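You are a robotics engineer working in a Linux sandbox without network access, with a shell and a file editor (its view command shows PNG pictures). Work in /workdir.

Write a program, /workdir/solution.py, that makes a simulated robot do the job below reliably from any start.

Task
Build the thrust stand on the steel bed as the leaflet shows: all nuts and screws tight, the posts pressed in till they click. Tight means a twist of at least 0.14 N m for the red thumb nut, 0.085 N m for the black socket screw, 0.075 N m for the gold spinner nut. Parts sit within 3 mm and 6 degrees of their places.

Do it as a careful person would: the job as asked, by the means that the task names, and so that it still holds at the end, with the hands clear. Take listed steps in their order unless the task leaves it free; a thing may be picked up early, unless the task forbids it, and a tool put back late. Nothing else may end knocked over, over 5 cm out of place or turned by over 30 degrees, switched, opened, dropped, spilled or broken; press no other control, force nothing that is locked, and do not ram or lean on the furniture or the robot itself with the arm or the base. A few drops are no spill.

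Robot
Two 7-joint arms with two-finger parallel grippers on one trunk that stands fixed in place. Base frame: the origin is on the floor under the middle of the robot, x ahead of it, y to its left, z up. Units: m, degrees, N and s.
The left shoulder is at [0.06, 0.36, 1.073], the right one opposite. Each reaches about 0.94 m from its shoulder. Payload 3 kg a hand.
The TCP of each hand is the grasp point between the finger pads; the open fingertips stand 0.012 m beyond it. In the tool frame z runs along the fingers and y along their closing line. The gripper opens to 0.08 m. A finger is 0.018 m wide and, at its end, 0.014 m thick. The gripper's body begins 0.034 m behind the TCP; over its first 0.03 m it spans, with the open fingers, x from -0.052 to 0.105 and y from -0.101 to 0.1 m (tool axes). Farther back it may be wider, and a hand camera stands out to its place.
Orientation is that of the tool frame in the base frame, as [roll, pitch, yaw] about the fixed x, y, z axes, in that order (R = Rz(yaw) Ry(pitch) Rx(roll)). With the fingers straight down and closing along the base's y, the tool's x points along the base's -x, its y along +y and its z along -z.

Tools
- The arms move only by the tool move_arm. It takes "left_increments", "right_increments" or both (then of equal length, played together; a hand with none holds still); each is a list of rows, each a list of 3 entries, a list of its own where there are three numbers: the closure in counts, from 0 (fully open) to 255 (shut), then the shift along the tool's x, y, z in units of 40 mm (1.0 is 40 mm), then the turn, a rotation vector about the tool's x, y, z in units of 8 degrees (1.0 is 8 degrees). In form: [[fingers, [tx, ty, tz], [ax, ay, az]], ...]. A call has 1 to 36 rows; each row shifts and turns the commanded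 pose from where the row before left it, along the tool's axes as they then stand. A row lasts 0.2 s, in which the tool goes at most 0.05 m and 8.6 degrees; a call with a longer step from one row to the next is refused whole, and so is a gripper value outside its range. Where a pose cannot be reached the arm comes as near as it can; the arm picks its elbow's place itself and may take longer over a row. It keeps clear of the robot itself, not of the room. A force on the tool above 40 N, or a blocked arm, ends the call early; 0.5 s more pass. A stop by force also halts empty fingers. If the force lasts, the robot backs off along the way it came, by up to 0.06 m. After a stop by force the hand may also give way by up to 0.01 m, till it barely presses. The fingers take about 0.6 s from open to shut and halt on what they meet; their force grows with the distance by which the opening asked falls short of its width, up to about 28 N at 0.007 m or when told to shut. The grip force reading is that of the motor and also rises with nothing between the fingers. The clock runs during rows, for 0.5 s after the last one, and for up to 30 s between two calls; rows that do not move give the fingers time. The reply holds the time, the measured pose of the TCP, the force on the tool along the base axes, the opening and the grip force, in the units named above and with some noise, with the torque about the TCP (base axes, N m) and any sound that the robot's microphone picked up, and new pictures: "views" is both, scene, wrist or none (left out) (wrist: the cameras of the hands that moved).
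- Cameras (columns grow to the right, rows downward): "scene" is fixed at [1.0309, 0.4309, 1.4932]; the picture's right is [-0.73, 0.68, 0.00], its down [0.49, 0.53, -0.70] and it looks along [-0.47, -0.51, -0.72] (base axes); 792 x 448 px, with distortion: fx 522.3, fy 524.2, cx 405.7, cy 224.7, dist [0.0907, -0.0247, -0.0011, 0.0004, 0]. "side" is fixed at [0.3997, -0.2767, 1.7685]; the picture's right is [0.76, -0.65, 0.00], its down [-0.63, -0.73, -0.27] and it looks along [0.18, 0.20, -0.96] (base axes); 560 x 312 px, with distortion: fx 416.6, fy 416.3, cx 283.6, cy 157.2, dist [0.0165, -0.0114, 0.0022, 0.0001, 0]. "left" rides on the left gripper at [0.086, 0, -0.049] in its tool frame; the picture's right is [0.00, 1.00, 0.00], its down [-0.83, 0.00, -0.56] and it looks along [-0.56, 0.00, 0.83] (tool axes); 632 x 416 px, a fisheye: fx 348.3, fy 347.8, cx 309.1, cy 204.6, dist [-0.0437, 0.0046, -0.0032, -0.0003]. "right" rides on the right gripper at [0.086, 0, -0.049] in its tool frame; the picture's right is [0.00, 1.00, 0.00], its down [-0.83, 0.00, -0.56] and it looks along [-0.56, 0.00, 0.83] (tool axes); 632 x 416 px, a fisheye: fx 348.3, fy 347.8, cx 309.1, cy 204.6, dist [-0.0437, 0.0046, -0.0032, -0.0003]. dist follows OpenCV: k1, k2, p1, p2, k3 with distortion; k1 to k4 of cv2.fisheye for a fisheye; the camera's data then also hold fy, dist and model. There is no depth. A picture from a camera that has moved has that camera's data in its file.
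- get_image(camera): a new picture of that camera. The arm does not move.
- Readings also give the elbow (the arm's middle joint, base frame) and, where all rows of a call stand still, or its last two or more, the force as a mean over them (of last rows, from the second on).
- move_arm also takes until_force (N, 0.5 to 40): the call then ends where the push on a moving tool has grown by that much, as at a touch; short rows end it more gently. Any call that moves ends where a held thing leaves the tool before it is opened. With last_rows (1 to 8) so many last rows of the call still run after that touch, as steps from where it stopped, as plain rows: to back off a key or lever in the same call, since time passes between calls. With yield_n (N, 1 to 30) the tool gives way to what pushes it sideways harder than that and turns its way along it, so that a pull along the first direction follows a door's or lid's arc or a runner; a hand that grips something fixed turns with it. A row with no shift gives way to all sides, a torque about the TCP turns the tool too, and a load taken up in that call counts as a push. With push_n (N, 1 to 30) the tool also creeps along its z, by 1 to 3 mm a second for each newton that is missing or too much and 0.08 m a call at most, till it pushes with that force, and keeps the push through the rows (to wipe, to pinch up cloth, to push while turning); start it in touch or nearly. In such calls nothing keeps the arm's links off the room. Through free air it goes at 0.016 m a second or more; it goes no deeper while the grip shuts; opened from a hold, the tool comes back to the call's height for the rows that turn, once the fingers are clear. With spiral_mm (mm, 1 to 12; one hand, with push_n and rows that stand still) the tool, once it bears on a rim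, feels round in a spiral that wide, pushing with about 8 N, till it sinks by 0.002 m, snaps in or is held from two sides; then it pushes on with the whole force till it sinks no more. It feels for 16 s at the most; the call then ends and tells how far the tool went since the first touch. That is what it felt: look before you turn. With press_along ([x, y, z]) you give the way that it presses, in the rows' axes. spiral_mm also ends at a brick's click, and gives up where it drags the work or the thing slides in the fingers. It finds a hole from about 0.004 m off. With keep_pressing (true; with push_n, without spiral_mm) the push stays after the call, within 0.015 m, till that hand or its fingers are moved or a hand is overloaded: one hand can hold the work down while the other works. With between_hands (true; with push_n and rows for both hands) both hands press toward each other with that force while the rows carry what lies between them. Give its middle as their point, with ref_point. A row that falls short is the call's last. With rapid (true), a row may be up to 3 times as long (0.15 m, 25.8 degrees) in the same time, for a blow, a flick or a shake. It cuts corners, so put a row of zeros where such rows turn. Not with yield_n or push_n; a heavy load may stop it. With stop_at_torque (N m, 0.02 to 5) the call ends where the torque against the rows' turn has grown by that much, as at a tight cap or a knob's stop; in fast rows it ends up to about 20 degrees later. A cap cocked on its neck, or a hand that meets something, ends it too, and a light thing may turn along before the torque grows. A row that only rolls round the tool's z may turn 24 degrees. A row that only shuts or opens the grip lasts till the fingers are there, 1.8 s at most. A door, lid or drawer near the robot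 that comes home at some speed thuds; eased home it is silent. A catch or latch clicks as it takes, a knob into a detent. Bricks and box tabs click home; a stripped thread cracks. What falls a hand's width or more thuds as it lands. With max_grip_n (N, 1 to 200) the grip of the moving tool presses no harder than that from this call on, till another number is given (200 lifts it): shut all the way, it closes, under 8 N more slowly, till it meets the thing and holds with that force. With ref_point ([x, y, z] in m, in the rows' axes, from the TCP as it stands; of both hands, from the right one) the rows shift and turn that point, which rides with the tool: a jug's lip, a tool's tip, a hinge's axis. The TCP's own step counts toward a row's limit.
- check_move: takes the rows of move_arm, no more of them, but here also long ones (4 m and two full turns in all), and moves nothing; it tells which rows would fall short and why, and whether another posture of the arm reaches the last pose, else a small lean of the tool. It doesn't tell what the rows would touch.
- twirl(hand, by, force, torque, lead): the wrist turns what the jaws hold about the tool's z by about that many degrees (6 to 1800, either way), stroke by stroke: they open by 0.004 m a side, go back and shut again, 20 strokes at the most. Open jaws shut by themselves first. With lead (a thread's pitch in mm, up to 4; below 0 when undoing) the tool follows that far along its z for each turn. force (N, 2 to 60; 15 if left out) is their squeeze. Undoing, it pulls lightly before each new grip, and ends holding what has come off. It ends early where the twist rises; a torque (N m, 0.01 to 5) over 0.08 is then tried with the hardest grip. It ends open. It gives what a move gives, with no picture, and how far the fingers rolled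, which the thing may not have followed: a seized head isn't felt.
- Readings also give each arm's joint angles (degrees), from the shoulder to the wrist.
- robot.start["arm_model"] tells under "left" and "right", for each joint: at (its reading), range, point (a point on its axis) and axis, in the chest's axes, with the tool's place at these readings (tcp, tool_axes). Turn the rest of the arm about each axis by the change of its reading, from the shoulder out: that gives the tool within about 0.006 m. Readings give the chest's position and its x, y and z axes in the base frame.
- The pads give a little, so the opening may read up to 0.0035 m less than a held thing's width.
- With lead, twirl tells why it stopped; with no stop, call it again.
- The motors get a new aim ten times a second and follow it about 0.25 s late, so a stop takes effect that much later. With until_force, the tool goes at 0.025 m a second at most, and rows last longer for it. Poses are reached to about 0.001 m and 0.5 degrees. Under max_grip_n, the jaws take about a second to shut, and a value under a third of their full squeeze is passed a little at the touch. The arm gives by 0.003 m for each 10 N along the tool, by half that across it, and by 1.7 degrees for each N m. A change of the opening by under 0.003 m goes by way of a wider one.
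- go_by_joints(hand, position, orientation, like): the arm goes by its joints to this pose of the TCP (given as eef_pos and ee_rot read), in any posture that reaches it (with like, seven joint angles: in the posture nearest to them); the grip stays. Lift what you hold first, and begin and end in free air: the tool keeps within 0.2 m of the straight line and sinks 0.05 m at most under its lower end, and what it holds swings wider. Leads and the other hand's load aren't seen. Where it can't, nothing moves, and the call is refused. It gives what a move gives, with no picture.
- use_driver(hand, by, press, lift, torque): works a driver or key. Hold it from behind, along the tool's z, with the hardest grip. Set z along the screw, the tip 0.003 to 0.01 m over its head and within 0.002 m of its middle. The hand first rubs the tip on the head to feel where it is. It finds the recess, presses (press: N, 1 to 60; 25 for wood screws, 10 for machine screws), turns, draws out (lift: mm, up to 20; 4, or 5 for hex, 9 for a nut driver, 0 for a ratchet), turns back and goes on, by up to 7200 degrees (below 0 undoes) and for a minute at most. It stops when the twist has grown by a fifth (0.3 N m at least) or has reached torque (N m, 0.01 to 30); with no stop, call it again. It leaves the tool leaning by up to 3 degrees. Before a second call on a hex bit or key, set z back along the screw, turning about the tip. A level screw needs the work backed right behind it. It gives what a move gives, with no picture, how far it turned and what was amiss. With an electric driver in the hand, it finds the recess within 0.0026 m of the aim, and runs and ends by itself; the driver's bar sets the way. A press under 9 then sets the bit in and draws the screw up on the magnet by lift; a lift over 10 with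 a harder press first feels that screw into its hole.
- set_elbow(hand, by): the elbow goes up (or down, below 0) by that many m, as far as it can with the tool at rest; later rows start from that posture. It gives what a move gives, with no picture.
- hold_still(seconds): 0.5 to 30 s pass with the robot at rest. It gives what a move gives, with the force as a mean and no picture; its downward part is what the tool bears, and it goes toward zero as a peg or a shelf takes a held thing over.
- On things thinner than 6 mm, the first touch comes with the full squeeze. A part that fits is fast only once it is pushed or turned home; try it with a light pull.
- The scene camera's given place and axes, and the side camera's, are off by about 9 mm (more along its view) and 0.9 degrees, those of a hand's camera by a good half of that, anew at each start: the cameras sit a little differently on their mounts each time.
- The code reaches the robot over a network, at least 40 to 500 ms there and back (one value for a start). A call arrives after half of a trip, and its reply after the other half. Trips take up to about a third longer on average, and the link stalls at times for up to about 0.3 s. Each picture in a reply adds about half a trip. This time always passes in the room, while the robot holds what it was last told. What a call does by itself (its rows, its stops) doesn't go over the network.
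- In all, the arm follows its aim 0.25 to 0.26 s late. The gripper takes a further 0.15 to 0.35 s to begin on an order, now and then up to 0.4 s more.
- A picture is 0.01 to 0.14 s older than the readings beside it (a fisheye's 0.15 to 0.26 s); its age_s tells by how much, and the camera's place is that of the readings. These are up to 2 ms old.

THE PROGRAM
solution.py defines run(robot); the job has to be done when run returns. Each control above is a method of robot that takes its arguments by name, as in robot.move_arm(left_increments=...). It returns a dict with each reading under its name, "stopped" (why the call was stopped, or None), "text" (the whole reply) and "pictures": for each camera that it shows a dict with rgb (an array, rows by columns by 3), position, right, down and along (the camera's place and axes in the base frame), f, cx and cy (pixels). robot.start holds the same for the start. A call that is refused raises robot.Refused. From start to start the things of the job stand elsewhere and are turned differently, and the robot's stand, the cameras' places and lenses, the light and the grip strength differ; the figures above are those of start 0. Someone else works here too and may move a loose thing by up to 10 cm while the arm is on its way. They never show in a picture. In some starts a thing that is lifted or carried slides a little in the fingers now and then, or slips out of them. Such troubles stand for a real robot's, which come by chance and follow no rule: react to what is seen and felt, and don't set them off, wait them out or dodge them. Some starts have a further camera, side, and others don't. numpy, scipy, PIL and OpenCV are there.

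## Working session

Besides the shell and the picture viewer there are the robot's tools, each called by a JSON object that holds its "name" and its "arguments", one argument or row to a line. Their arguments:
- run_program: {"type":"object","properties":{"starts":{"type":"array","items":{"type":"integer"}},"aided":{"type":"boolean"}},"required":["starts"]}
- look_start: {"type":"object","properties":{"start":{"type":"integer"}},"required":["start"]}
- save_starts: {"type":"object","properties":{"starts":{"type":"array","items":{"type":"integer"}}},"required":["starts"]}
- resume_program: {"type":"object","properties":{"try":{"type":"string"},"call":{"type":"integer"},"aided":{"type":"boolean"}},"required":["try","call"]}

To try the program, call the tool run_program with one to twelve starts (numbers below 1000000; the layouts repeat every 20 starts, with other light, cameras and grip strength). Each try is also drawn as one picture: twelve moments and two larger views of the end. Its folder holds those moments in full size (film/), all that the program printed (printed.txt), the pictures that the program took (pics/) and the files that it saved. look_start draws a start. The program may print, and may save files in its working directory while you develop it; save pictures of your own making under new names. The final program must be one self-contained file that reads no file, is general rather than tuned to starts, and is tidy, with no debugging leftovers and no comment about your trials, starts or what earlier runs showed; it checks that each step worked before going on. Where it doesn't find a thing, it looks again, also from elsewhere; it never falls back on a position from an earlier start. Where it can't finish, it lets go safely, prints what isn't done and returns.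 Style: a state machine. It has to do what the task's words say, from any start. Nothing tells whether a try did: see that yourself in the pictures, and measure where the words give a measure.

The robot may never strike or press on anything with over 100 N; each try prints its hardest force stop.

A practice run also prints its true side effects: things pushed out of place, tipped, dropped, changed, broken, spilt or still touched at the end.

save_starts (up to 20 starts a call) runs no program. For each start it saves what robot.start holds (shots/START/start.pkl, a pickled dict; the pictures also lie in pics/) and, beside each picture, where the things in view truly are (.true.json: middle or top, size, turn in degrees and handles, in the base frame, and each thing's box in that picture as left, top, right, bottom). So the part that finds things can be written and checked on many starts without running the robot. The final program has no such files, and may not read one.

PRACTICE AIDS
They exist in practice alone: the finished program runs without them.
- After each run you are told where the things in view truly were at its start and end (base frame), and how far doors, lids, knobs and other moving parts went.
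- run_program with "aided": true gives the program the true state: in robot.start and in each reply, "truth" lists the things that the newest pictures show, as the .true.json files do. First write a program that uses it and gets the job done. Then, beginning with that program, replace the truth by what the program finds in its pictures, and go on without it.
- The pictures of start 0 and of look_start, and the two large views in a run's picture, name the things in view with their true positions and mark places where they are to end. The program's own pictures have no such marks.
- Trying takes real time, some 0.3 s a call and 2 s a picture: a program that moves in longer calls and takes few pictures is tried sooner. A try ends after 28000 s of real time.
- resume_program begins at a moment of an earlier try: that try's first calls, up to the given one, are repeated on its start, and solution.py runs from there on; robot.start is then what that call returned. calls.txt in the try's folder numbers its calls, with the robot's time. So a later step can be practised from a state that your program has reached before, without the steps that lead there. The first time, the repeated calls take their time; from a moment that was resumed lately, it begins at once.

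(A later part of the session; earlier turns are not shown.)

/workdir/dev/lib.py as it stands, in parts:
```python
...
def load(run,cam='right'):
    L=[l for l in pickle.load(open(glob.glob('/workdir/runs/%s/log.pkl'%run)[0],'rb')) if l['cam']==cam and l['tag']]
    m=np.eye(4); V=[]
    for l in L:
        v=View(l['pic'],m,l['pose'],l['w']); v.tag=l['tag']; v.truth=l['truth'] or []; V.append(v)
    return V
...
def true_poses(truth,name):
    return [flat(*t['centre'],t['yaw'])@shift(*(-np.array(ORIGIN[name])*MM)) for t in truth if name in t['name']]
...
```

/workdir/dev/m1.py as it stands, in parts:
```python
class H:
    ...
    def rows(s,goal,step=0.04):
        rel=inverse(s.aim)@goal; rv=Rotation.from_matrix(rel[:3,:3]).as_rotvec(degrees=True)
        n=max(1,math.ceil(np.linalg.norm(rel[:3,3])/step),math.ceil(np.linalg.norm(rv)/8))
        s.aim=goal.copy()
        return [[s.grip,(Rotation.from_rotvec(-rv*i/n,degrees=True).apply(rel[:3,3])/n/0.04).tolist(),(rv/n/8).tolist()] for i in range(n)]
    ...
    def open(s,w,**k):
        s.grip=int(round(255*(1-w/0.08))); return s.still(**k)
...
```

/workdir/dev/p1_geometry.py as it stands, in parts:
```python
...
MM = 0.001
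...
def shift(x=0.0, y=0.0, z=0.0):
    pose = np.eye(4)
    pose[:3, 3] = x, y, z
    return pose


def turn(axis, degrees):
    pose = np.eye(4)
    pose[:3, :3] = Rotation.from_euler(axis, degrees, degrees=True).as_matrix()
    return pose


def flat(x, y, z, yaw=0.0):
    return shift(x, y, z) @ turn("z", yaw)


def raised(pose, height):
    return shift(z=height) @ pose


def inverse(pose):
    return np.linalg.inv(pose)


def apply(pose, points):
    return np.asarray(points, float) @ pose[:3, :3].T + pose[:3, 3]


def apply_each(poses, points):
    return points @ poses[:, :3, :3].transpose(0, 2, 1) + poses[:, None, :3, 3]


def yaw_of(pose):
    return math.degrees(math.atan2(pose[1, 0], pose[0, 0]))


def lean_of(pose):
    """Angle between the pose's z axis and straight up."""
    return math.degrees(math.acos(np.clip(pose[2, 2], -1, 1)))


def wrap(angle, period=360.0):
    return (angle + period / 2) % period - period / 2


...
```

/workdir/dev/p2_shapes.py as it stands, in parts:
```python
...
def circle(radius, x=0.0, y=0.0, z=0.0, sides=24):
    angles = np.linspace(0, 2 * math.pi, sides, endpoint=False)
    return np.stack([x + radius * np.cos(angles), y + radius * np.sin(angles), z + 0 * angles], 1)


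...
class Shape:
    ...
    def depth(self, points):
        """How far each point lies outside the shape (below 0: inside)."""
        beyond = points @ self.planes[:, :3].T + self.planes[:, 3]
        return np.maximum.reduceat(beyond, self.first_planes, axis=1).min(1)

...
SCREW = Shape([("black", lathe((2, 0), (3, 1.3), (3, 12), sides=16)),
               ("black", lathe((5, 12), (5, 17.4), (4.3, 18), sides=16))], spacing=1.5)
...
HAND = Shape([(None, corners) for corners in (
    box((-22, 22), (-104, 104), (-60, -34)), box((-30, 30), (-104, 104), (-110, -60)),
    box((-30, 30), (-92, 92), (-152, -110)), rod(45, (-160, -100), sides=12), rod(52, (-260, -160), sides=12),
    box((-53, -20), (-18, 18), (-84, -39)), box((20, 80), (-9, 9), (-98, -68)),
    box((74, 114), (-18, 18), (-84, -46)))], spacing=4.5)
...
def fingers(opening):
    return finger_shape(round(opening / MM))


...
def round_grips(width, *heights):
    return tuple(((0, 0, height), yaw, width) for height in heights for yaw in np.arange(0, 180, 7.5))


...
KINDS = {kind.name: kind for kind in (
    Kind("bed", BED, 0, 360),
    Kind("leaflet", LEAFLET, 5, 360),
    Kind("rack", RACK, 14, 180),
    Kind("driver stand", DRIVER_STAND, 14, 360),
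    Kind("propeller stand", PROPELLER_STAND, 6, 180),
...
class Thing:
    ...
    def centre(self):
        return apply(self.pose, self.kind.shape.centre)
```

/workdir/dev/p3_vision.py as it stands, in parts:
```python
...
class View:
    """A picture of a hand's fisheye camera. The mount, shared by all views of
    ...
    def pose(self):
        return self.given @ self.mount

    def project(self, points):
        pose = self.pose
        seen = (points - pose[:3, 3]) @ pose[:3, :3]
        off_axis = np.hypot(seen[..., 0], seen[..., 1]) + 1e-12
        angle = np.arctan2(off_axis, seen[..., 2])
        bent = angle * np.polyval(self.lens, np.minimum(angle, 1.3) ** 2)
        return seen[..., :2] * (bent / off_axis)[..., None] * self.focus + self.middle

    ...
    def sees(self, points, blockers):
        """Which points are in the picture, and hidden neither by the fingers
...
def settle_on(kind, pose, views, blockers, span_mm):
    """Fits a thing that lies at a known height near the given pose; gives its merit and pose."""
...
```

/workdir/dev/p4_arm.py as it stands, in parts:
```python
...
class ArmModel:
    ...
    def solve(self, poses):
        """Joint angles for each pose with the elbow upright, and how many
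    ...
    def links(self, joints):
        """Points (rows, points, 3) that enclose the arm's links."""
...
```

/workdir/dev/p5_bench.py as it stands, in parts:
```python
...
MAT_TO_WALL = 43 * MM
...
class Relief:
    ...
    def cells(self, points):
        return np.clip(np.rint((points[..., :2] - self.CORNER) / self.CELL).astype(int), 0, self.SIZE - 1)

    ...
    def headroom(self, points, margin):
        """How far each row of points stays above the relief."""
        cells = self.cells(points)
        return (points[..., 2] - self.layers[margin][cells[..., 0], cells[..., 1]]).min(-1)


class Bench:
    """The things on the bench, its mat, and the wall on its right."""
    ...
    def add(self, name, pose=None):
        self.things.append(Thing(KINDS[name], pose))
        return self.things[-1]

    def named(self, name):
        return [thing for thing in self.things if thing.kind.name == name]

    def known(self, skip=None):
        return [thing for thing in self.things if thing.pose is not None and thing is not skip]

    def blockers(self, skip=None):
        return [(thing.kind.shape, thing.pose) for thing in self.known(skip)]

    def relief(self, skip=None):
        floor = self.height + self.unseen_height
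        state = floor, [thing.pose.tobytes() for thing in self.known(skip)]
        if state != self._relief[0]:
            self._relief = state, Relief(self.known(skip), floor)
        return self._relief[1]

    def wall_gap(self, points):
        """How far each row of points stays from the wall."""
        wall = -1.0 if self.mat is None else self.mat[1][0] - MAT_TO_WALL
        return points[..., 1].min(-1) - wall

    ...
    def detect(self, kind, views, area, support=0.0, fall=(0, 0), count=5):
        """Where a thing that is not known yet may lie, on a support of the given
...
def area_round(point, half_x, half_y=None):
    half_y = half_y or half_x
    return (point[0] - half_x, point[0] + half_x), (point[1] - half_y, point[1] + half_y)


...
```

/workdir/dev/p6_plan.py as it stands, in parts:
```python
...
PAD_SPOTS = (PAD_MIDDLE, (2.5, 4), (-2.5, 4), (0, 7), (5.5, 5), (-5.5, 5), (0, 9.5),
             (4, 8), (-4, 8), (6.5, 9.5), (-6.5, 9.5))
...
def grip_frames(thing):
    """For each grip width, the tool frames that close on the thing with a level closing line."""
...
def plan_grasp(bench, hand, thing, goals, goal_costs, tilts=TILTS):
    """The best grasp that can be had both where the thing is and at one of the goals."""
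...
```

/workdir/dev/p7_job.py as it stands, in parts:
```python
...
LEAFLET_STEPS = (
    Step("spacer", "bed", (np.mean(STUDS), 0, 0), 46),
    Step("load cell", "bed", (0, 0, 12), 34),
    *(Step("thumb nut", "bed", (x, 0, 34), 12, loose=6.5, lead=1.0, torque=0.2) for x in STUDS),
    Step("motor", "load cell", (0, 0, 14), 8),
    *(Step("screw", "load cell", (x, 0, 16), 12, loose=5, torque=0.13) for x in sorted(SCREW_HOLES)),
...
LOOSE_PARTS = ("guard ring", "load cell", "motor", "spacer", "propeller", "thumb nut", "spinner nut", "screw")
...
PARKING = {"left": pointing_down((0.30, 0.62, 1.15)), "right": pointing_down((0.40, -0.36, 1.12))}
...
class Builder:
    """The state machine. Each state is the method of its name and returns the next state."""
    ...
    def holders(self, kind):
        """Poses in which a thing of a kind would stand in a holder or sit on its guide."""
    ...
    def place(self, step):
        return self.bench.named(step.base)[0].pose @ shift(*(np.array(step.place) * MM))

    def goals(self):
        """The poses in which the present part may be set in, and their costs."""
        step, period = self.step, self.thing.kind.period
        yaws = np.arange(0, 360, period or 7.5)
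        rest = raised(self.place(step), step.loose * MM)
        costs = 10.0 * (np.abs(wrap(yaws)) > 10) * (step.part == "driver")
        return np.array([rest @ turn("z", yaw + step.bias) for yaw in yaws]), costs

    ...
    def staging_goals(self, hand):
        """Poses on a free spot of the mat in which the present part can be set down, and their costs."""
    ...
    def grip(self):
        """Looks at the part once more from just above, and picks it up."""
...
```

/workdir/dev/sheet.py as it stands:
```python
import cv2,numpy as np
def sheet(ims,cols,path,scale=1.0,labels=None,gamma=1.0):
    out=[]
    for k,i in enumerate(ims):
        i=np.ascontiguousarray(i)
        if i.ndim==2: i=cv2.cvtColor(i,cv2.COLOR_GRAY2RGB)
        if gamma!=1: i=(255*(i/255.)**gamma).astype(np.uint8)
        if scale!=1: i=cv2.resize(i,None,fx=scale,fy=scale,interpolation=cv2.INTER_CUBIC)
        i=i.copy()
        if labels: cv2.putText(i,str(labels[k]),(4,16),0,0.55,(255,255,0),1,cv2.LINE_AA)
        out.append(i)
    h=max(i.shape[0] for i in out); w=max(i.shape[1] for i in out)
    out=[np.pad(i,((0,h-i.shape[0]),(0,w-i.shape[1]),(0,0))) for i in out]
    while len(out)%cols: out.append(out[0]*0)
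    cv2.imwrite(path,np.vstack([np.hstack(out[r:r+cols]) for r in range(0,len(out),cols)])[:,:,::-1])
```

```bash
cd /workdir/dev; cat > world.py <<'E'
from lib import *
import json
NM={'guard ring':'guard ring','load cell':'cell','motor':'motor','spacer':'block','propeller':'propeller','thumb nut':'thumb','spinner nut':'spinner','screw':'screw'}
def truth_of(s):
    T=[]
    for f in glob.glob('/workdir/shots/%d/pics/*.true.json'%s):
        for t in json.load(open(f))['things']:
            if not any(t['name']==u['name'] and np.allclose(t['centre'],u['centre'],atol=2e-3) for u in T): T.append(t)
    return T
class FakeRobot:
    class Refused(Exception): pass
    def __init__(s,n): s.start=pickle.load(open('/workdir/shots/%d/start.pkl'%n,'rb'))
def world(s):
    T=truth_of(s); b=Builder(FakeRobot(s)); W=b.bench; W.unseen_height=0
    bed=true_poses(T,'bed')[0]; bed[2,3]=0.75; W.add('bed',bed); c=apply(bed,(-0.03,0,0)); W.height=0.74
    W.mat=((c[0]-.236,c[0]+.316),(c[1]-.360,c[1]+.357))
    L=[t for t in T if t['name']=='leaflet']
    if L: W.add('leaflet',flat(*L[0]['centre'][:2],0.74,L[0]['yaw']+90)@shift(-0.097))
    else: W.add('leaflet',flat(c[0]+0.157,c[1]-0.04,0.74,0))
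    W.add('driver stand',flat(c[0]-.080,c[1]-.282,.74,-90)); W.add('rack',flat(c[0]-.098,c[1]+.235,.74,90))
    W.add('driver',W.named('driver stand')[0].pose@shift(z=4*MM))
    for p in b.holders(KINDS['post']): W.add('post',p)
    W.add('propeller stand',flat(c[0]+.04,c[1]-.232,.74,90))
    for n in LOOSE_PARTS:
        P=true_poses(T,NM[n]); k=sum(st.part==n for st in LEAFLET_STEPS)
        for p in P:
            p[2,3]=0.753 if n=='propeller' else 0.74
            W.add(n,p)
        if len(P)!=k: print('   (start %d: %d of %d %s in the truth)'%(s,len(P),k,n))
    b.right.aim=PARKING['right']; b.surveyed=True
    return b
def gs(G,thing):
    if G is None: return 'NONE'
    t=thing.pose@inverse(G.hold)
    return 't%d w%d+%d c(%g,%g)'%(round(lean_of(t@turn('y',180))),G.width*1e3,round((G.opening-G.width)*1e3),G.contact[0]*1e3,G.contact[2]*1e3)
E
cat > t9.py <<'E'
from world import *
import sys
for s in map(int,sys.argv[1:]) if len(sys.argv)>1 else range(20):
    b=world(s); out=[]; t0=time.time()
    for st in LEAFLET_STEPS:
        b.step=st
        spare=[t for t in b.bench.named(st.part) if t not in b.seated.values()]
        if not spare: continue
        b.thing=th=spare[0]
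        G=plan_grasp(b.bench,b.right,th,*b.goals())
        o=gs(G,th)
        if G is None:
            for h in (b.right,b.left):
                G2=plan_grasp(b.bench,h,th,*b.staging_goals(h)); o+=' stage-%s:%s'%(h.side,gs(G2,th))
                if G2: break
        out.append('%s %s'%(st.part[:5],o))
        th.pose=b.place(st); b.seated[st]=th
    print(s,' | '.join(out),'%.0fs'%(time.time()-t0),flush=True)
E
python3 t9.py
```

```text
0 space t0 w24+16 c(0,7) | load  t0 w24+16 c(0,4) | thumb t0 w20+16 c(0,4) | thumb t0 w20+16 c(0,4) | motor t0 w32+16 c(0,4) | screw t0 w10+16 c(0,4) | screw t0 w10+16 c(0,4) | drive t0 w25+16 c(0,4) | prope t0 w13+16 c(0,4) | spinn t0 w16+16 c(0,4) | post t0 w13+16 c(0,4) | post t0 w13+16 c(0,4) | post t0 w13+16 c(0,4) | guard t35 w4+16 c(0,9.5) 6s
1 space t0 w71+9 c(0,7) | load  t5 w24+16 c(0,4) | thumb t0 w20+16 c(0,4) | thumb t0 w20+16 c(0,4) | motor t5 w32+16 c(0,4) | screw t10 w10+16 c(-6.5,9.5) | screw t10 w10+16 c(0,7) | drive t0 w25+16 c(0,4) | prope t0 w13+16 c(0,4) | spinn t5 w16+16 c(0,7) | post t0 w13+16 c(0,4) | post t0 w13+16 c(0,4) | post t0 w13+16 c(0,4) | guard t0 w4+16 c(0,4) 2s
2 space t0 w71+9 c(-4,8) | load  t10 w24+16 c(0,4) | thumb t0 w20+16 c(0,4) | thumb t0 w20+16 c(0,4) | motor t0 w32+8 c(0,4) | screw t0 w10+16 c(0,4) | screw t0 w10+16 c(0,4) | drive t0 w25+16 c(0,4) | prope t0 w13+16 c(0,4) | spinn t0 w16+16 c(0,4) | post t0 w13+16 c(0,4) | post t0 w13+16 c(0,4) | post t0 w13+16 c(0,4) | guard t0 w4+16 c(0,4) 1s
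3 space t0 w24+16 c(0,9.5) | load  t0 w24+16 c(0,4) | thumb t0 w20+16 c(0,4) | thumb t0 w20+16 c(0,4) | motor t20 w32+16 c(0,4) | screw t0 w10+16 c(0,4) | screw t5 w10+16 c(0,4) | drive t0 w25+16 c(0,4) | prope t0 w13+16 c(0,4) | spinn t0 w16+16 c(0,7) | post t0 w13+16 c(0,4) | post t0 w13+16 c(0,4) | post t0 w13+16 c(0,4) | guard t0 w4+16 c(0,4) 2sTraceback (most recent call last):
  File "/workdir/dev/t9.py", line 4, in <module>
    b=world(s); out=[]; t0=time.time()
  File "/workdir/dev/world.py", line 15, in world
    bed=true_poses(T,'bed')[0]; bed[2,3]=0.75; W.add('bed',bed); c=apply(bed,(-0.03,0,0)); W.height=0.74
        ~~~~~~~~~~~~~~~~~~~^^^
IndexError: list index out of range
```

```bash
cd /workdir/dev; python3 - <<'E'
import re
s=open('world.py').read()
s=s.replace("bed=true_poses(T,'bed')[0];","d=[t for t in T if 'driver' in t['name']]; pr=[t for t in T if 'propeller' in t['name']]\n    bed=(true_poses(T,'bed') or [flat(d[0]['centre'][0]+.08,d[0]['centre'][1]+.252,.75,-90) if d else flat(pr[0]['centre'][0]-.04,pr[0]['centre'][1]+.202,.75,-90)])[0];")
open('world.py','w').write(s)
E
python3 t9.py $(seq 4 19) | sed -e 's/t0 w[0-9]*+16 c(0,4)/./g'
```

```text
4 space t5 w24+16 c(0,9.5) | load  . | thumb . | thumb . | motor . | screw . | screw . | drive . | prope . | spinn . | post . | post . | post . | guard . 1s
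5 space t10 w71+9 c(0,9.5) | load  t10 w24+16 c(0,4) | thumb t10 w20+16 c(0,7) | thumb . | motor NONE stage-right:NONE stage-left:NONE | screw t5 w10+16 c(0,4) | screw . | drive . | prope . | spinn t10 w16+16 c(0,7) | post . | post . | post . | guard t10 w4+16 c(0,4) 4s
6 space t0 w24+16 c(0,7) | load  t5 w24+16 c(0,4) | thumb . | thumb . | motor . | screw t5 w10+16 c(0,4) | screw t15 w10+16 c(-6.5,9.5) | drive . | prope . | spinn NONE stage-right:NONE stage-left:NONE | post . | post . | post . | guard . 6s
7 space t5 w24+16 c(0,9.5) | load  NONE stage-right:NONE stage-left:NONE | thumb t0 w20+16 c(2.5,4) | thumb . | motor t5 w32+16 c(0,4) | screw t5 w10+16 c(0,4) | screw t10 w10+16 c(0,7) | drive . | prope . | spinn . | post . | post . | post . | guard . 3s
8 space t0 w24+16 c(6.5,9.5) | load  . | thumb . | thumb . | motor t0 w32+16 c(-2.5,4) | screw t5 w10+16 c(0,4) | screw t0 w10+16 c(-2.5,4) | drive . | prope . | spinn . | post . | post . | post . | guard . 2s
9 space t0 w24+16 c(0,9.5) | load  . | thumb . | thumb . | motor t10 w32+16 c(0,4) | screw NONE stage-right:NONE stage-left:NONE | screw t15 w10+8 c(4,8) | drive . | prope . | spinn t0 w16+16 c(2.5,4) | post . | post . | post . | guard . 9s
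10 space t0 w24+16 c(0,7) | load  t10 w24+16 c(0,4) | thumb . | thumb . | motor NONE stage-right:NONE stage-left:NONE | screw t10 w10+16 c(0,7) | screw . | drive . | prope . | spinn t15 w16+16 c(0,7) | post . | post . | post . | guard . 4s
11 space t0 w24+16 c(0,9.5) | load  t10 w24+16 c(0,4) | thumb t5 w20+16 c(0,4) | thumb . | motor t15 w32+16 c(0,4) | screw t5 w10+16 c(0,4) | screw t5 w10+16 c(0,4) | drive . | prope . | spinn . | post . | post . | post . | guard . 4s
12 space t0 w71+9 c(0,9.5) | load  . | thumb . | thumb t5 w20+16 c(0,4) | motor t30 w32+8 c(6.5,9.5) | screw t5 w10+16 c(0,4) | screw t0 w10+16 c(-2.5,4) | drive . | prope . | spinn . | post . | post . | post . | guard . 2s
13 space t0 w71+9 c(0,9.5) | load  t5 w24+16 c(0,4) | thumb . | thumb . | motor t5 w32+16 c(0,4) | screw t10 w10+16 c(0,7) | screw NONE stage-right:NONE stage-left:NONE | drive . | prope . | spinn . | post . | post . | post . | guard . 4s
14 space t20 w71+9 c(0,9.5) | load  t5 w24+16 c(0,4) | thumb . | thumb . | motor t10 w32+16 c(0,4) | screw . | screw . | drive . | prope . | spinn . | post . | post . | post . | guard . 2s
15 space t0 w24+16 c(0,9.5) | load  . | thumb . | thumb . | motor t0 w32+16 c(-2.5,4) | screw t5 w10+16 c(0,4) | screw t0 w10+16 c(2.5,4) | drive . | prope . | spinn t10 w16+16 c(0,7) | post . | post . | post . | guard . 2s
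16 space t0 w71+9 c(0,7) | load  . | thumb t5 w20+16 c(0,4) | thumb t5 w20+16 c(0,7) | motor t5 w32+16 c(0,4) | screw . | screw t45 w10+16 c(0,9.5) | drive . | prope . | spinn t10 w16+16 c(-6.5,9.5) | post . | post . | post . | guard . 3s
17 space t0 w71+9 c(0,9.5) | load  . | thumb . | thumb t5 w20+16 c(0,4) | motor t10 w32+16 c(0,4) | screw . | screw . | drive . | prope . | spinn NONE stage-right:NONE stage-left:NONE | post . | post . | post . | guard . 4s
18 space t5 w24+16 c(0,9.5) | load  t10 w24+16 c(0,4) | thumb . | thumb t10 w20+16 c(0,7) | motor t25 w32+16 c(0,7) | screw t10 w10+16 c(0,7) | screw . | drive . | prope . | spinn NONE stage-right:NONE stage-left:NONE | post . | post . | post . | guard . 5s
19 space t0 w71+9 c(0,7) | load  t5 w24+16 c(0,4) | thumb . | thumb . | motor t0 w32+16 c(0,7) | screw . | screw . | drive . | prope . | spinn t5 w16+16 c(0,7) | post . | post . | post . | guard . 1s
```

```bash
cd /workdir/dev; cat > t10.py <<'E'
from world import *
import sys
def diag(b,hand,th):
    W=b.bench; relief=W.relief(th); rows=[]
    for width,frames in grip_frames(th).items():
        for tilt in range(-60,61,5):
            for x,z in PAD_SPOTS:
                op=min(.08,width+8*MM)
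                tools=np.array(frames)@turn('y',-tilt)@shift(-x*MM,0,-z*MM)
                f=relief.headroom(apply_each(tools,fingers(op).cloud),0); h=relief.headroom(apply_each(tools,HAND.cloud),1)
                w=W.wall_gap(apply_each(tools,HAND.corners)); ok=(f>0)&(h>-3*MM)&(w>-5*MM)
                if ok.any():
                    j,r=hand.arm.solve(tools[ok]); j2,r2=hand.arm.solve(raised(tools[ok],.09)); L=hand.arm.links(j)
                    for k,i in enumerate(np.flatnonzero(ok)):
                        rows.append((width*1e3,tilt,x,z,wrap(yaw_of(tools[i])-180),f[i]*1e3,h[i]*1e3,w[i]*1e3,W.wall_gap(L)[k]*1e3,relief.headroom(L,2)[k]*1e3,r[k],r2[k],*np.degrees(j[k])))
    return np.array(rows)
def picture(b,th):
    W=b.bench; r=W.relief().layers[0]; im=np.clip((r-0.74)/0.06,0,1)**.5; im=np.dstack([im]*3)*200+30; im=im.astype(np.uint8)
    c=W.relief().cells(th.centre); cv2.circle(im,(int(c[1]),int(c[0])),14,(255,0,0),1)
    wall=int((W.mat[1][0]-MAT_TO_WALL+.95)/.0015); im[:,wall]=(0,255,0)
    return np.ascontiguousarray(im[120:620,150:850][::-1,::-1])
ims=[]
for s,name,k in ((5,'motor',0),(6,'spinner nut',0),(7,'load cell',0),(9,'screw',0),(10,'motor',0),(13,'screw',1),(17,'spinner nut',0),(18,'spinner nut',0)):
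    b=world(s); th=b.bench.named(name)[k]
    for st in LEAFLET_STEPS:
        if st.part==name: break
        t=[t for t in b.bench.named(st.part) if t not in b.seated.values()][0]; t.pose=b.place(st); b.seated[st]=t
    c=b.bench.named('bed')[0].centre
    print(s,name,th.centre.round(3),'rel',((th.centre-c)*1e3).round(),'yaw',round(yaw_of(th.pose)))
    R=diag(b,b.right,th)
    if len(R):
        m=np.min([R[:,5]-.9,R[:,6]-4,R[:,7]-4,R[:,8]-4,R[:,9]-4,R[:,10]-3,R[:,11]-3],0)
        for i in np.argsort(-m)[:2]: print('   w%d tilt%d c(%g,%g) yaw%d | fing%.1f hand%.1f wall%.1f | linkwall%.1f linkrel%.1f room%.1f %.1f |'%tuple(R[i,:12]),R[i,12:].round())
    ims.append(picture(b,th)); cv2.putText(ims[-1],str(s),(10,30),0,1,(255,255,0),2)
cv2.imwrite('/workdir/v/none.png',cv2.resize(np.vstack([np.hstack(ims[:4]),np.hstack(ims[4:])]),None,fx=.65,fy=.65,interpolation=cv2.INTER_AREA)[...,::-1])
print(np.degrees(b.right.arm.limits).round())
E
python3 t10.py
```

```text
5 motor [ 0.45 -0.49  0.76] rel [-138. -344.   -4.] yaw -160
6 spinner nut [ 0.83 -0.38  0.75] rel [ 193. -237.  -17.] yaw 167
7 load cell [ 0.71 -0.05  0.75] rel [119.  90. -15.] yaw -86
9 screw [ 0.8  -0.41  0.75] rel [ 213. -265.  -19.] yaw -171
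10 motor [ 0.52 -0.45  0.76] rel [ -17. -300.   -4.] yaw -86
   w66 tilt30 c(-6.5,9.5) yaw-176 | fing2.1 hand-0.2 wall-0.2 | linkwall35.5 linkrel138.3 room22.3 21.1 | [  -8.   36.    0.  116.   -7.   57. -187.]
   w66 tilt30 c(-4,8) yaw-176 | fing2.0 hand-0.2 wall-0.4 | linkwall35.4 linkrel138.8 room22.3 21.1 | [  -8.   35.    0.  117.   -7.   57. -187.]
13 screw [ 0.5  -0.51  0.75] rel [ -91. -365.  -19.] yaw -19
17 spinner nut [ 0.5  -0.55  0.75] rel [ -88. -357.  -17.] yaw 142
18 spinner nut [ 0.37 -0.7   0.75] rel [-171. -360.  -17.] yaw -78
   w16 tilt10 c(-6.5,9.5) yaw-92 | fing4.3 hand43.2 wall4.7 | linkwall30.7 linkrel150.5 room2.7 11.0 | [-54.  26.   0. 142. -55.   8.  94.]
   w16 tilt10 c(-6.5,9.5) yaw-100 | fing4.3 hand43.2 wall3.0 | linkwall33.3 linkrel152.1 room4.3 12.9 | [-53.  26.   0. 142. -52.   9.  99.]
[[-164.  164.]
 [ -99.   99.]
 [-164.  164.]
 [   6.  174.]
 [-164.  164.]
 [ -33.  179.]
 [-209.  119.]]
```

View /workdir/v/none.png

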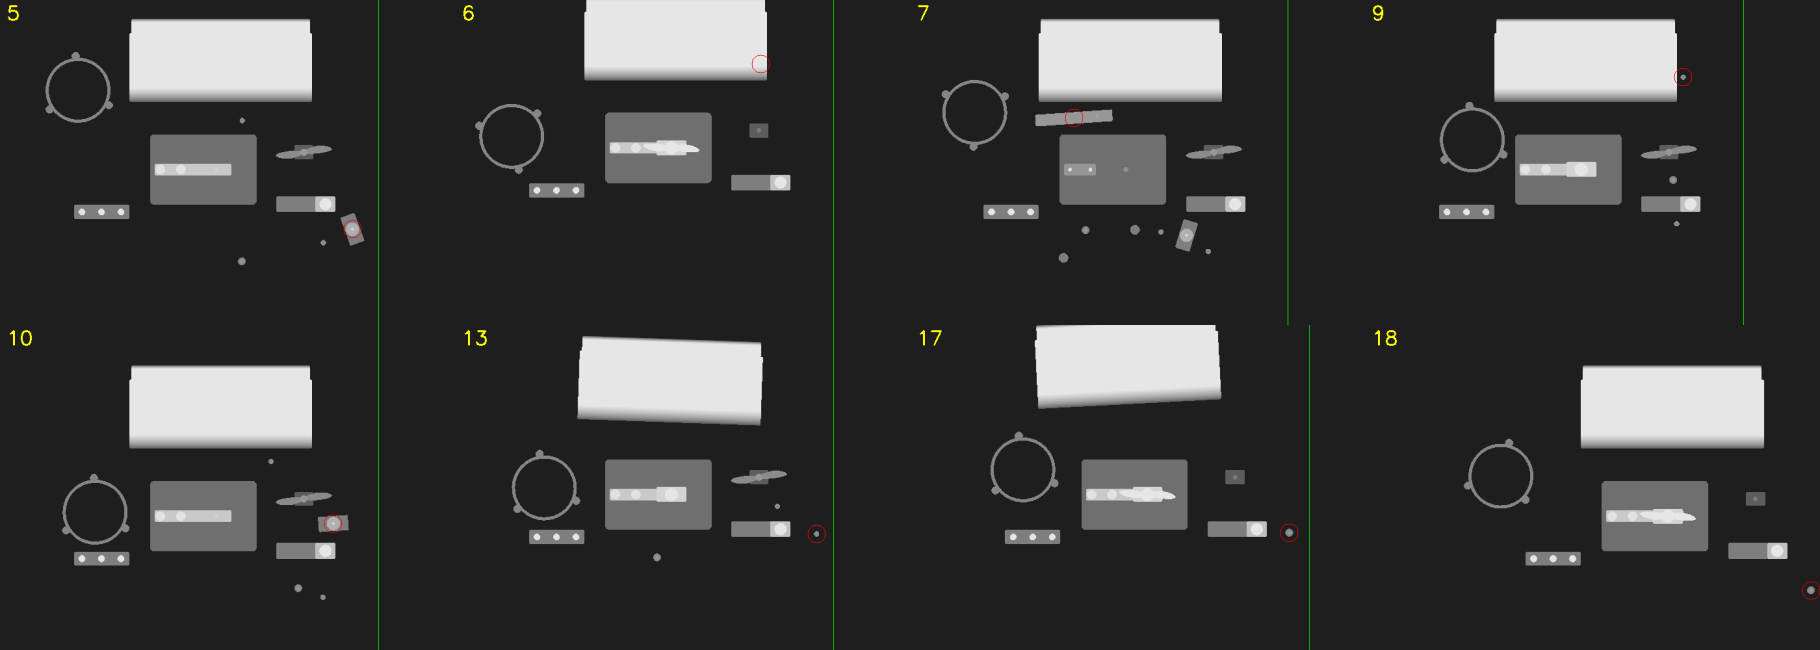

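```bash
cd /workdir/dev; cat > t11.py <<'E'
from world import *
import sys
KINDS['motor'].grips+=round_grips(28,25)
def diag(b,hand,th,rolls):
    W=b.bench; relief=W.relief(th); rows=[]
    pts=np.vstack([apply(t.pose,t.kind.shape.cloud) for t in W.known(th) if np.linalg.norm(t.centre-th.centre)<.2])
    for width,frames in grip_frames(th).items():
      for roll in rolls:
        for tilt in range(-30,41,5):
            for x,z in ((0,4),(0,9.5),(-4,8),(-6.5,9.5),(4,8)):
                op=min(.08,width+8*MM)
                tools=np.array(frames)@turn('x',roll)@turn('y',-tilt)@shift(-x*MM,0,-z*MM)
                w=W.wall_gap(apply_each(tools,HAND.corners)); tools=tools[w>0]; w=w[w>0]
                if not len(w): continue
                f=relief.headroom(apply_each(tools,fingers(op).cloud),0); h=relief.headroom(apply_each(tools,HAND.cloud),0); ok=(f>0)&(h>0)
                if ok.any():
                    j,r=hand.arm.solve(tools[ok]); j2,r2=hand.arm.solve(raised(tools[ok],.09)); L=hand.arm.links(j)
                    for k,i in enumerate(np.flatnonzero(ok)):
                        d=HAND.depth(apply(inverse(tools[i]),pts)).min()
                        rows.append((width*1e3,roll,tilt,x,z,wrap(yaw_of(tools[i])-180),f[i]*1e3,d*1e3,w[i]*1e3,W.wall_gap(L)[k]*1e3,relief.headroom(L,2)[k]*1e3,r[k],r2[k],*np.degrees(j[k])))
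    return np.array(rows)
for s,name,k in ((5,'motor',0),(10,'motor',0),(13,'screw',1),(17,'spinner nut',0),(18,'spinner nut',0),(1,'screw',0),(16,'screw',1)):
    b=world(s); th=b.bench.named(name)[k]
    for st in LEAFLET_STEPS:
        if st.part==name: break
        t=[t for t in b.bench.named(st.part) if t not in b.seated.values()][0]; t.pose=b.place(st); b.seated[st]=t
    c=b.bench.named('bed')[0].centre
    print(s,name,th.centre.round(3),'rel',((th.centre-c)*1e3).round(),'yaw',round(yaw_of(th.pose)))
    for roll in (0,10,15,20,30):
      R=diag(b,b.right,th,{roll,-roll})
      if len(R):
        m=np.min([R[:,6]*4,R[:,7],R[:,8],R[:,9],R[:,10],R[:,11],R[:,12]],0)
        for i in np.argsort(-m)[:1]: print('   w%d roll%d tilt%d c(%g,%g) yaw%d | fing%.1f hand%.1f wall%.1f | linkwall%.1f linkrel%.1f room%.1f %.1f |'%tuple(R[i,:13]),R[i,13:].round(),flush=True)
        if m.max()>8: break
E
python3 t11.py
```

```text
5 motor [ 0.45 -0.49  0.76] rel [-138. -344.   -4.] yaw -160
   w28 roll0 tilt5 c(-6.5,9.5) yaw-107 | fing21.2 hand6.5 wall11.2 | linkwall12.8 linkrel177.5 room5.9 17.8 | [-20.  19.   0. 151. -26.  11. 113.]
   w28 roll10 tilt0 c(-6.5,9.5) yaw-92 | fing17.0 hand9.5 wall11.1 | linkwall19.5 linkrel191.2 room19.5 26.3 | [-17.  19.   0. 146.  -6.  24.  81.]
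10 motor [ 0.52 -0.45  0.76] rel [ -17. -300.   -4.] yaw -86
   w28 roll0 tilt-25 c(0,9.5) yaw41 | fing18.9 hand18.3 wall24.1 | linkwall49.5 linkrel71.3 room39.6 44.2 | [ -6.  28.   0. 128. -26.  45. -25.]
13 screw [ 0.5  -0.51  0.75] rel [ -91. -365.  -19.] yaw -19
17 spinner nut [ 0.5  -0.55  0.75] rel [ -88. -357.  -17.] yaw 142
   w16 roll0 tilt5 c(-6.5,9.5) yaw-75 | fing5.7 hand1.4 wall0.7 | linkwall20.8 linkrel156.5 room5.4 16.8 | [-25.  27.   0. 140. -22.  10.  72.]
   w16 roll-10 tilt5 c(-6.5,9.5) yaw-83 | fing1.2 hand2.7 wall0.9 | linkwall15.7 linkrel140.9 room-8.6 3.6 | [-28.  28.   0. 144. -25.  -4.  81.]
18 spinner nut [ 0.37 -0.7   0.75] rel [-171. -360.  -17.] yaw -78
   w16 roll0 tilt10 c(-6.5,9.5) yaw-100 | fing4.3 hand19.6 wall3.0 | linkwall33.3 linkrel152.1 room4.3 12.9 | [-53.  26.   0. 142. -52.   9.  99.]
   w16 roll10 tilt5 c(-6.5,9.5) yaw-84 | fing1.2 hand8.4 wall0.4 | linkwall41.4 linkrel162.9 room15.2 25.5 | [-48.  26.   0. 139. -34.  20.  69.]
1 screw [ 0.52 -0.51  0.75] rel [-121. -360.  -19.] yaw 45
   w10 roll0 tilt10 c(-6.5,9.5) yaw-90 | fing11.8 hand5.9 wall5.6 | linkwall5.5 linkrel162.2 room10.5 20.3 | [-19.  26.   0. 139. -38.  16. 108.]
   w10 roll10 tilt5 c(-6.5,9.5) yaw-81 | fing9.2 hand3.2 wall0.1 | linkwall13.7 linkrel175.7 room22.8 33.6 | [-16.  27.   0. 134. -19.  28.  83.]
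   w10 roll-15 tilt20 c(4,8) yaw-102 | fing5.8 hand0.5 wall5.7 | linkwall-14.4 linkrel157.5 room11.1 -4.3 | [ -21.   26.    0.  136.  -95.   16. -189.]
   w10 roll-20 tilt15 c(-6.5,9.5) yaw-110 | fing3.1 hand5.2 wall12.6 | linkwall-15.8 linkrel156.4 room8.3 8.2 | [ -21.   27.    0.  135. -104.   13. -171.]
   w10 roll-30 tilt5 c(-6.5,9.5) yaw-115 | fing2.2 hand5.5 wall6.1 | linkwall36.6 linkrel97.2 room-38.7 -0.1 | [ -8.  34.   0. 149.  22. -34.  84.]
16 screw [ 0.43 -0.5   0.75] rel [-205. -354.  -19.] yaw 122
   w10 roll0 tilt0 c(-6.5,9.5) yaw-88 | fing14.5 hand19.3 wall1.9 | linkwall13.2 linkrel173.5 room1.7 16.8 | [-19.  19.   0. 154.  -0.   7.  69.]
   w10 roll10 tilt10 c(-6.5,9.5) yaw-93 | fing7.9 hand8.2 wall9.2 | linkwall12.4 linkrel176.7 room12.6 23.1 | [-19.  20.   0. 148. -32.  23. 106.]
```

```bash
cd /workdir/dev
cat >> lib.py <<'E'
def loadp(run):
    f=open('/workdir/runs/%s/pics.pk'%run,'rb'); V=[]
    while True:
        try: d=pickle.load(f)
        except Exception: break
        d['pic']['rgb']=cv2.imdecode(d['pic']['rgb'],1)
        v=View(d['pic'],d['mount'],d['pose'],d['w']); v.__dict__.update({k:d[k] for k in ('n','tag','truth','things','load','height')}); V.append(v)
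    for v in V: v.mount=V[-1].mount
    return V
def bench_of(v,skip=()):
    W=Bench(); W.height=v.height; W.unseen_height=0
    for n,p in v.things:
        if n not in skip: W.add(n,p)
    return W
def mosaic(ims,cols,name):
    ims=list(ims); ims+=[np.zeros_like(ims[0])]*(-len(ims)%cols)
    cv2.imwrite('/workdir/v/'+name,np.vstack([np.hstack(ims[i:i+cols]) for i in range(0,len(ims),cols)])[...,::-1])
E
cat > t12.py <<'E'
from lib import *
V=loadp('012_start11'); W=bench_of(V[-1]); W=bench_of([v for v in V if v.tag.startswith('grip')][0])
P=flat(.515,-.422,.7394)
ims=[]
for v in V[:7]:
    px=v.project(apply(P,SCREW.centre)); im=v.rgb.copy(); cv2.circle(im,tuple(np.round(px).astype(int).tolist()),14,(255,0,0),1); ims.append(cv2.resize(im,None,fx=.7,fy=.7,interpolation=cv2.INTER_AREA))
    print(v.n,px,v.sees(apply(P,SCREW.centre)[None],W.blockers()),settle_on(KINDS['screw'],P,[v],W.blockers(),3)[0])
mosaic(ims,4,'a.png')
W.things=[t for t in W.things if t.kind.name!='screw']
for sc,p in W.detect(KINDS['screw'],V[:7],area_round(W.named('bed')[0].centre+(0,.04,0),.32,.48),count=20): print(round(sc,2),p[:3,3]*1e3)
E
python3 t12.py
```

```text
4 [163.24 103.66] [ True] 0.5193079982053056
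6 [247.59 288.93] [ True] 0.46624600007680245
8 [ 62.66 273.86] [ True] 0.5476946318146907
11 [-34.26 255.28] [False] 0.0
13 [-57.61 124.85] [False] 0.0
15 [33.09 93.5 ] [ True] 0.4054431610654325
18 [237.34  60.57] [ True] 0.3478814131940992
0.69 [ 408.66 -340.15  739.41]
0.41 [ 514.65 -421.67  739.41]
0.27 [287.84 -87.39 739.41]
0.24 [287.78 106.72 739.41]
0.2 [ 288.39 -261.5   739.41]
0.17 [ 347.84 -156.32  739.41]
0.14 [ 775.77 -520.84  739.41]
0.14 [ 309.91 -260.25  739.41]
0.12 [250.43 -87.57 739.41]
```

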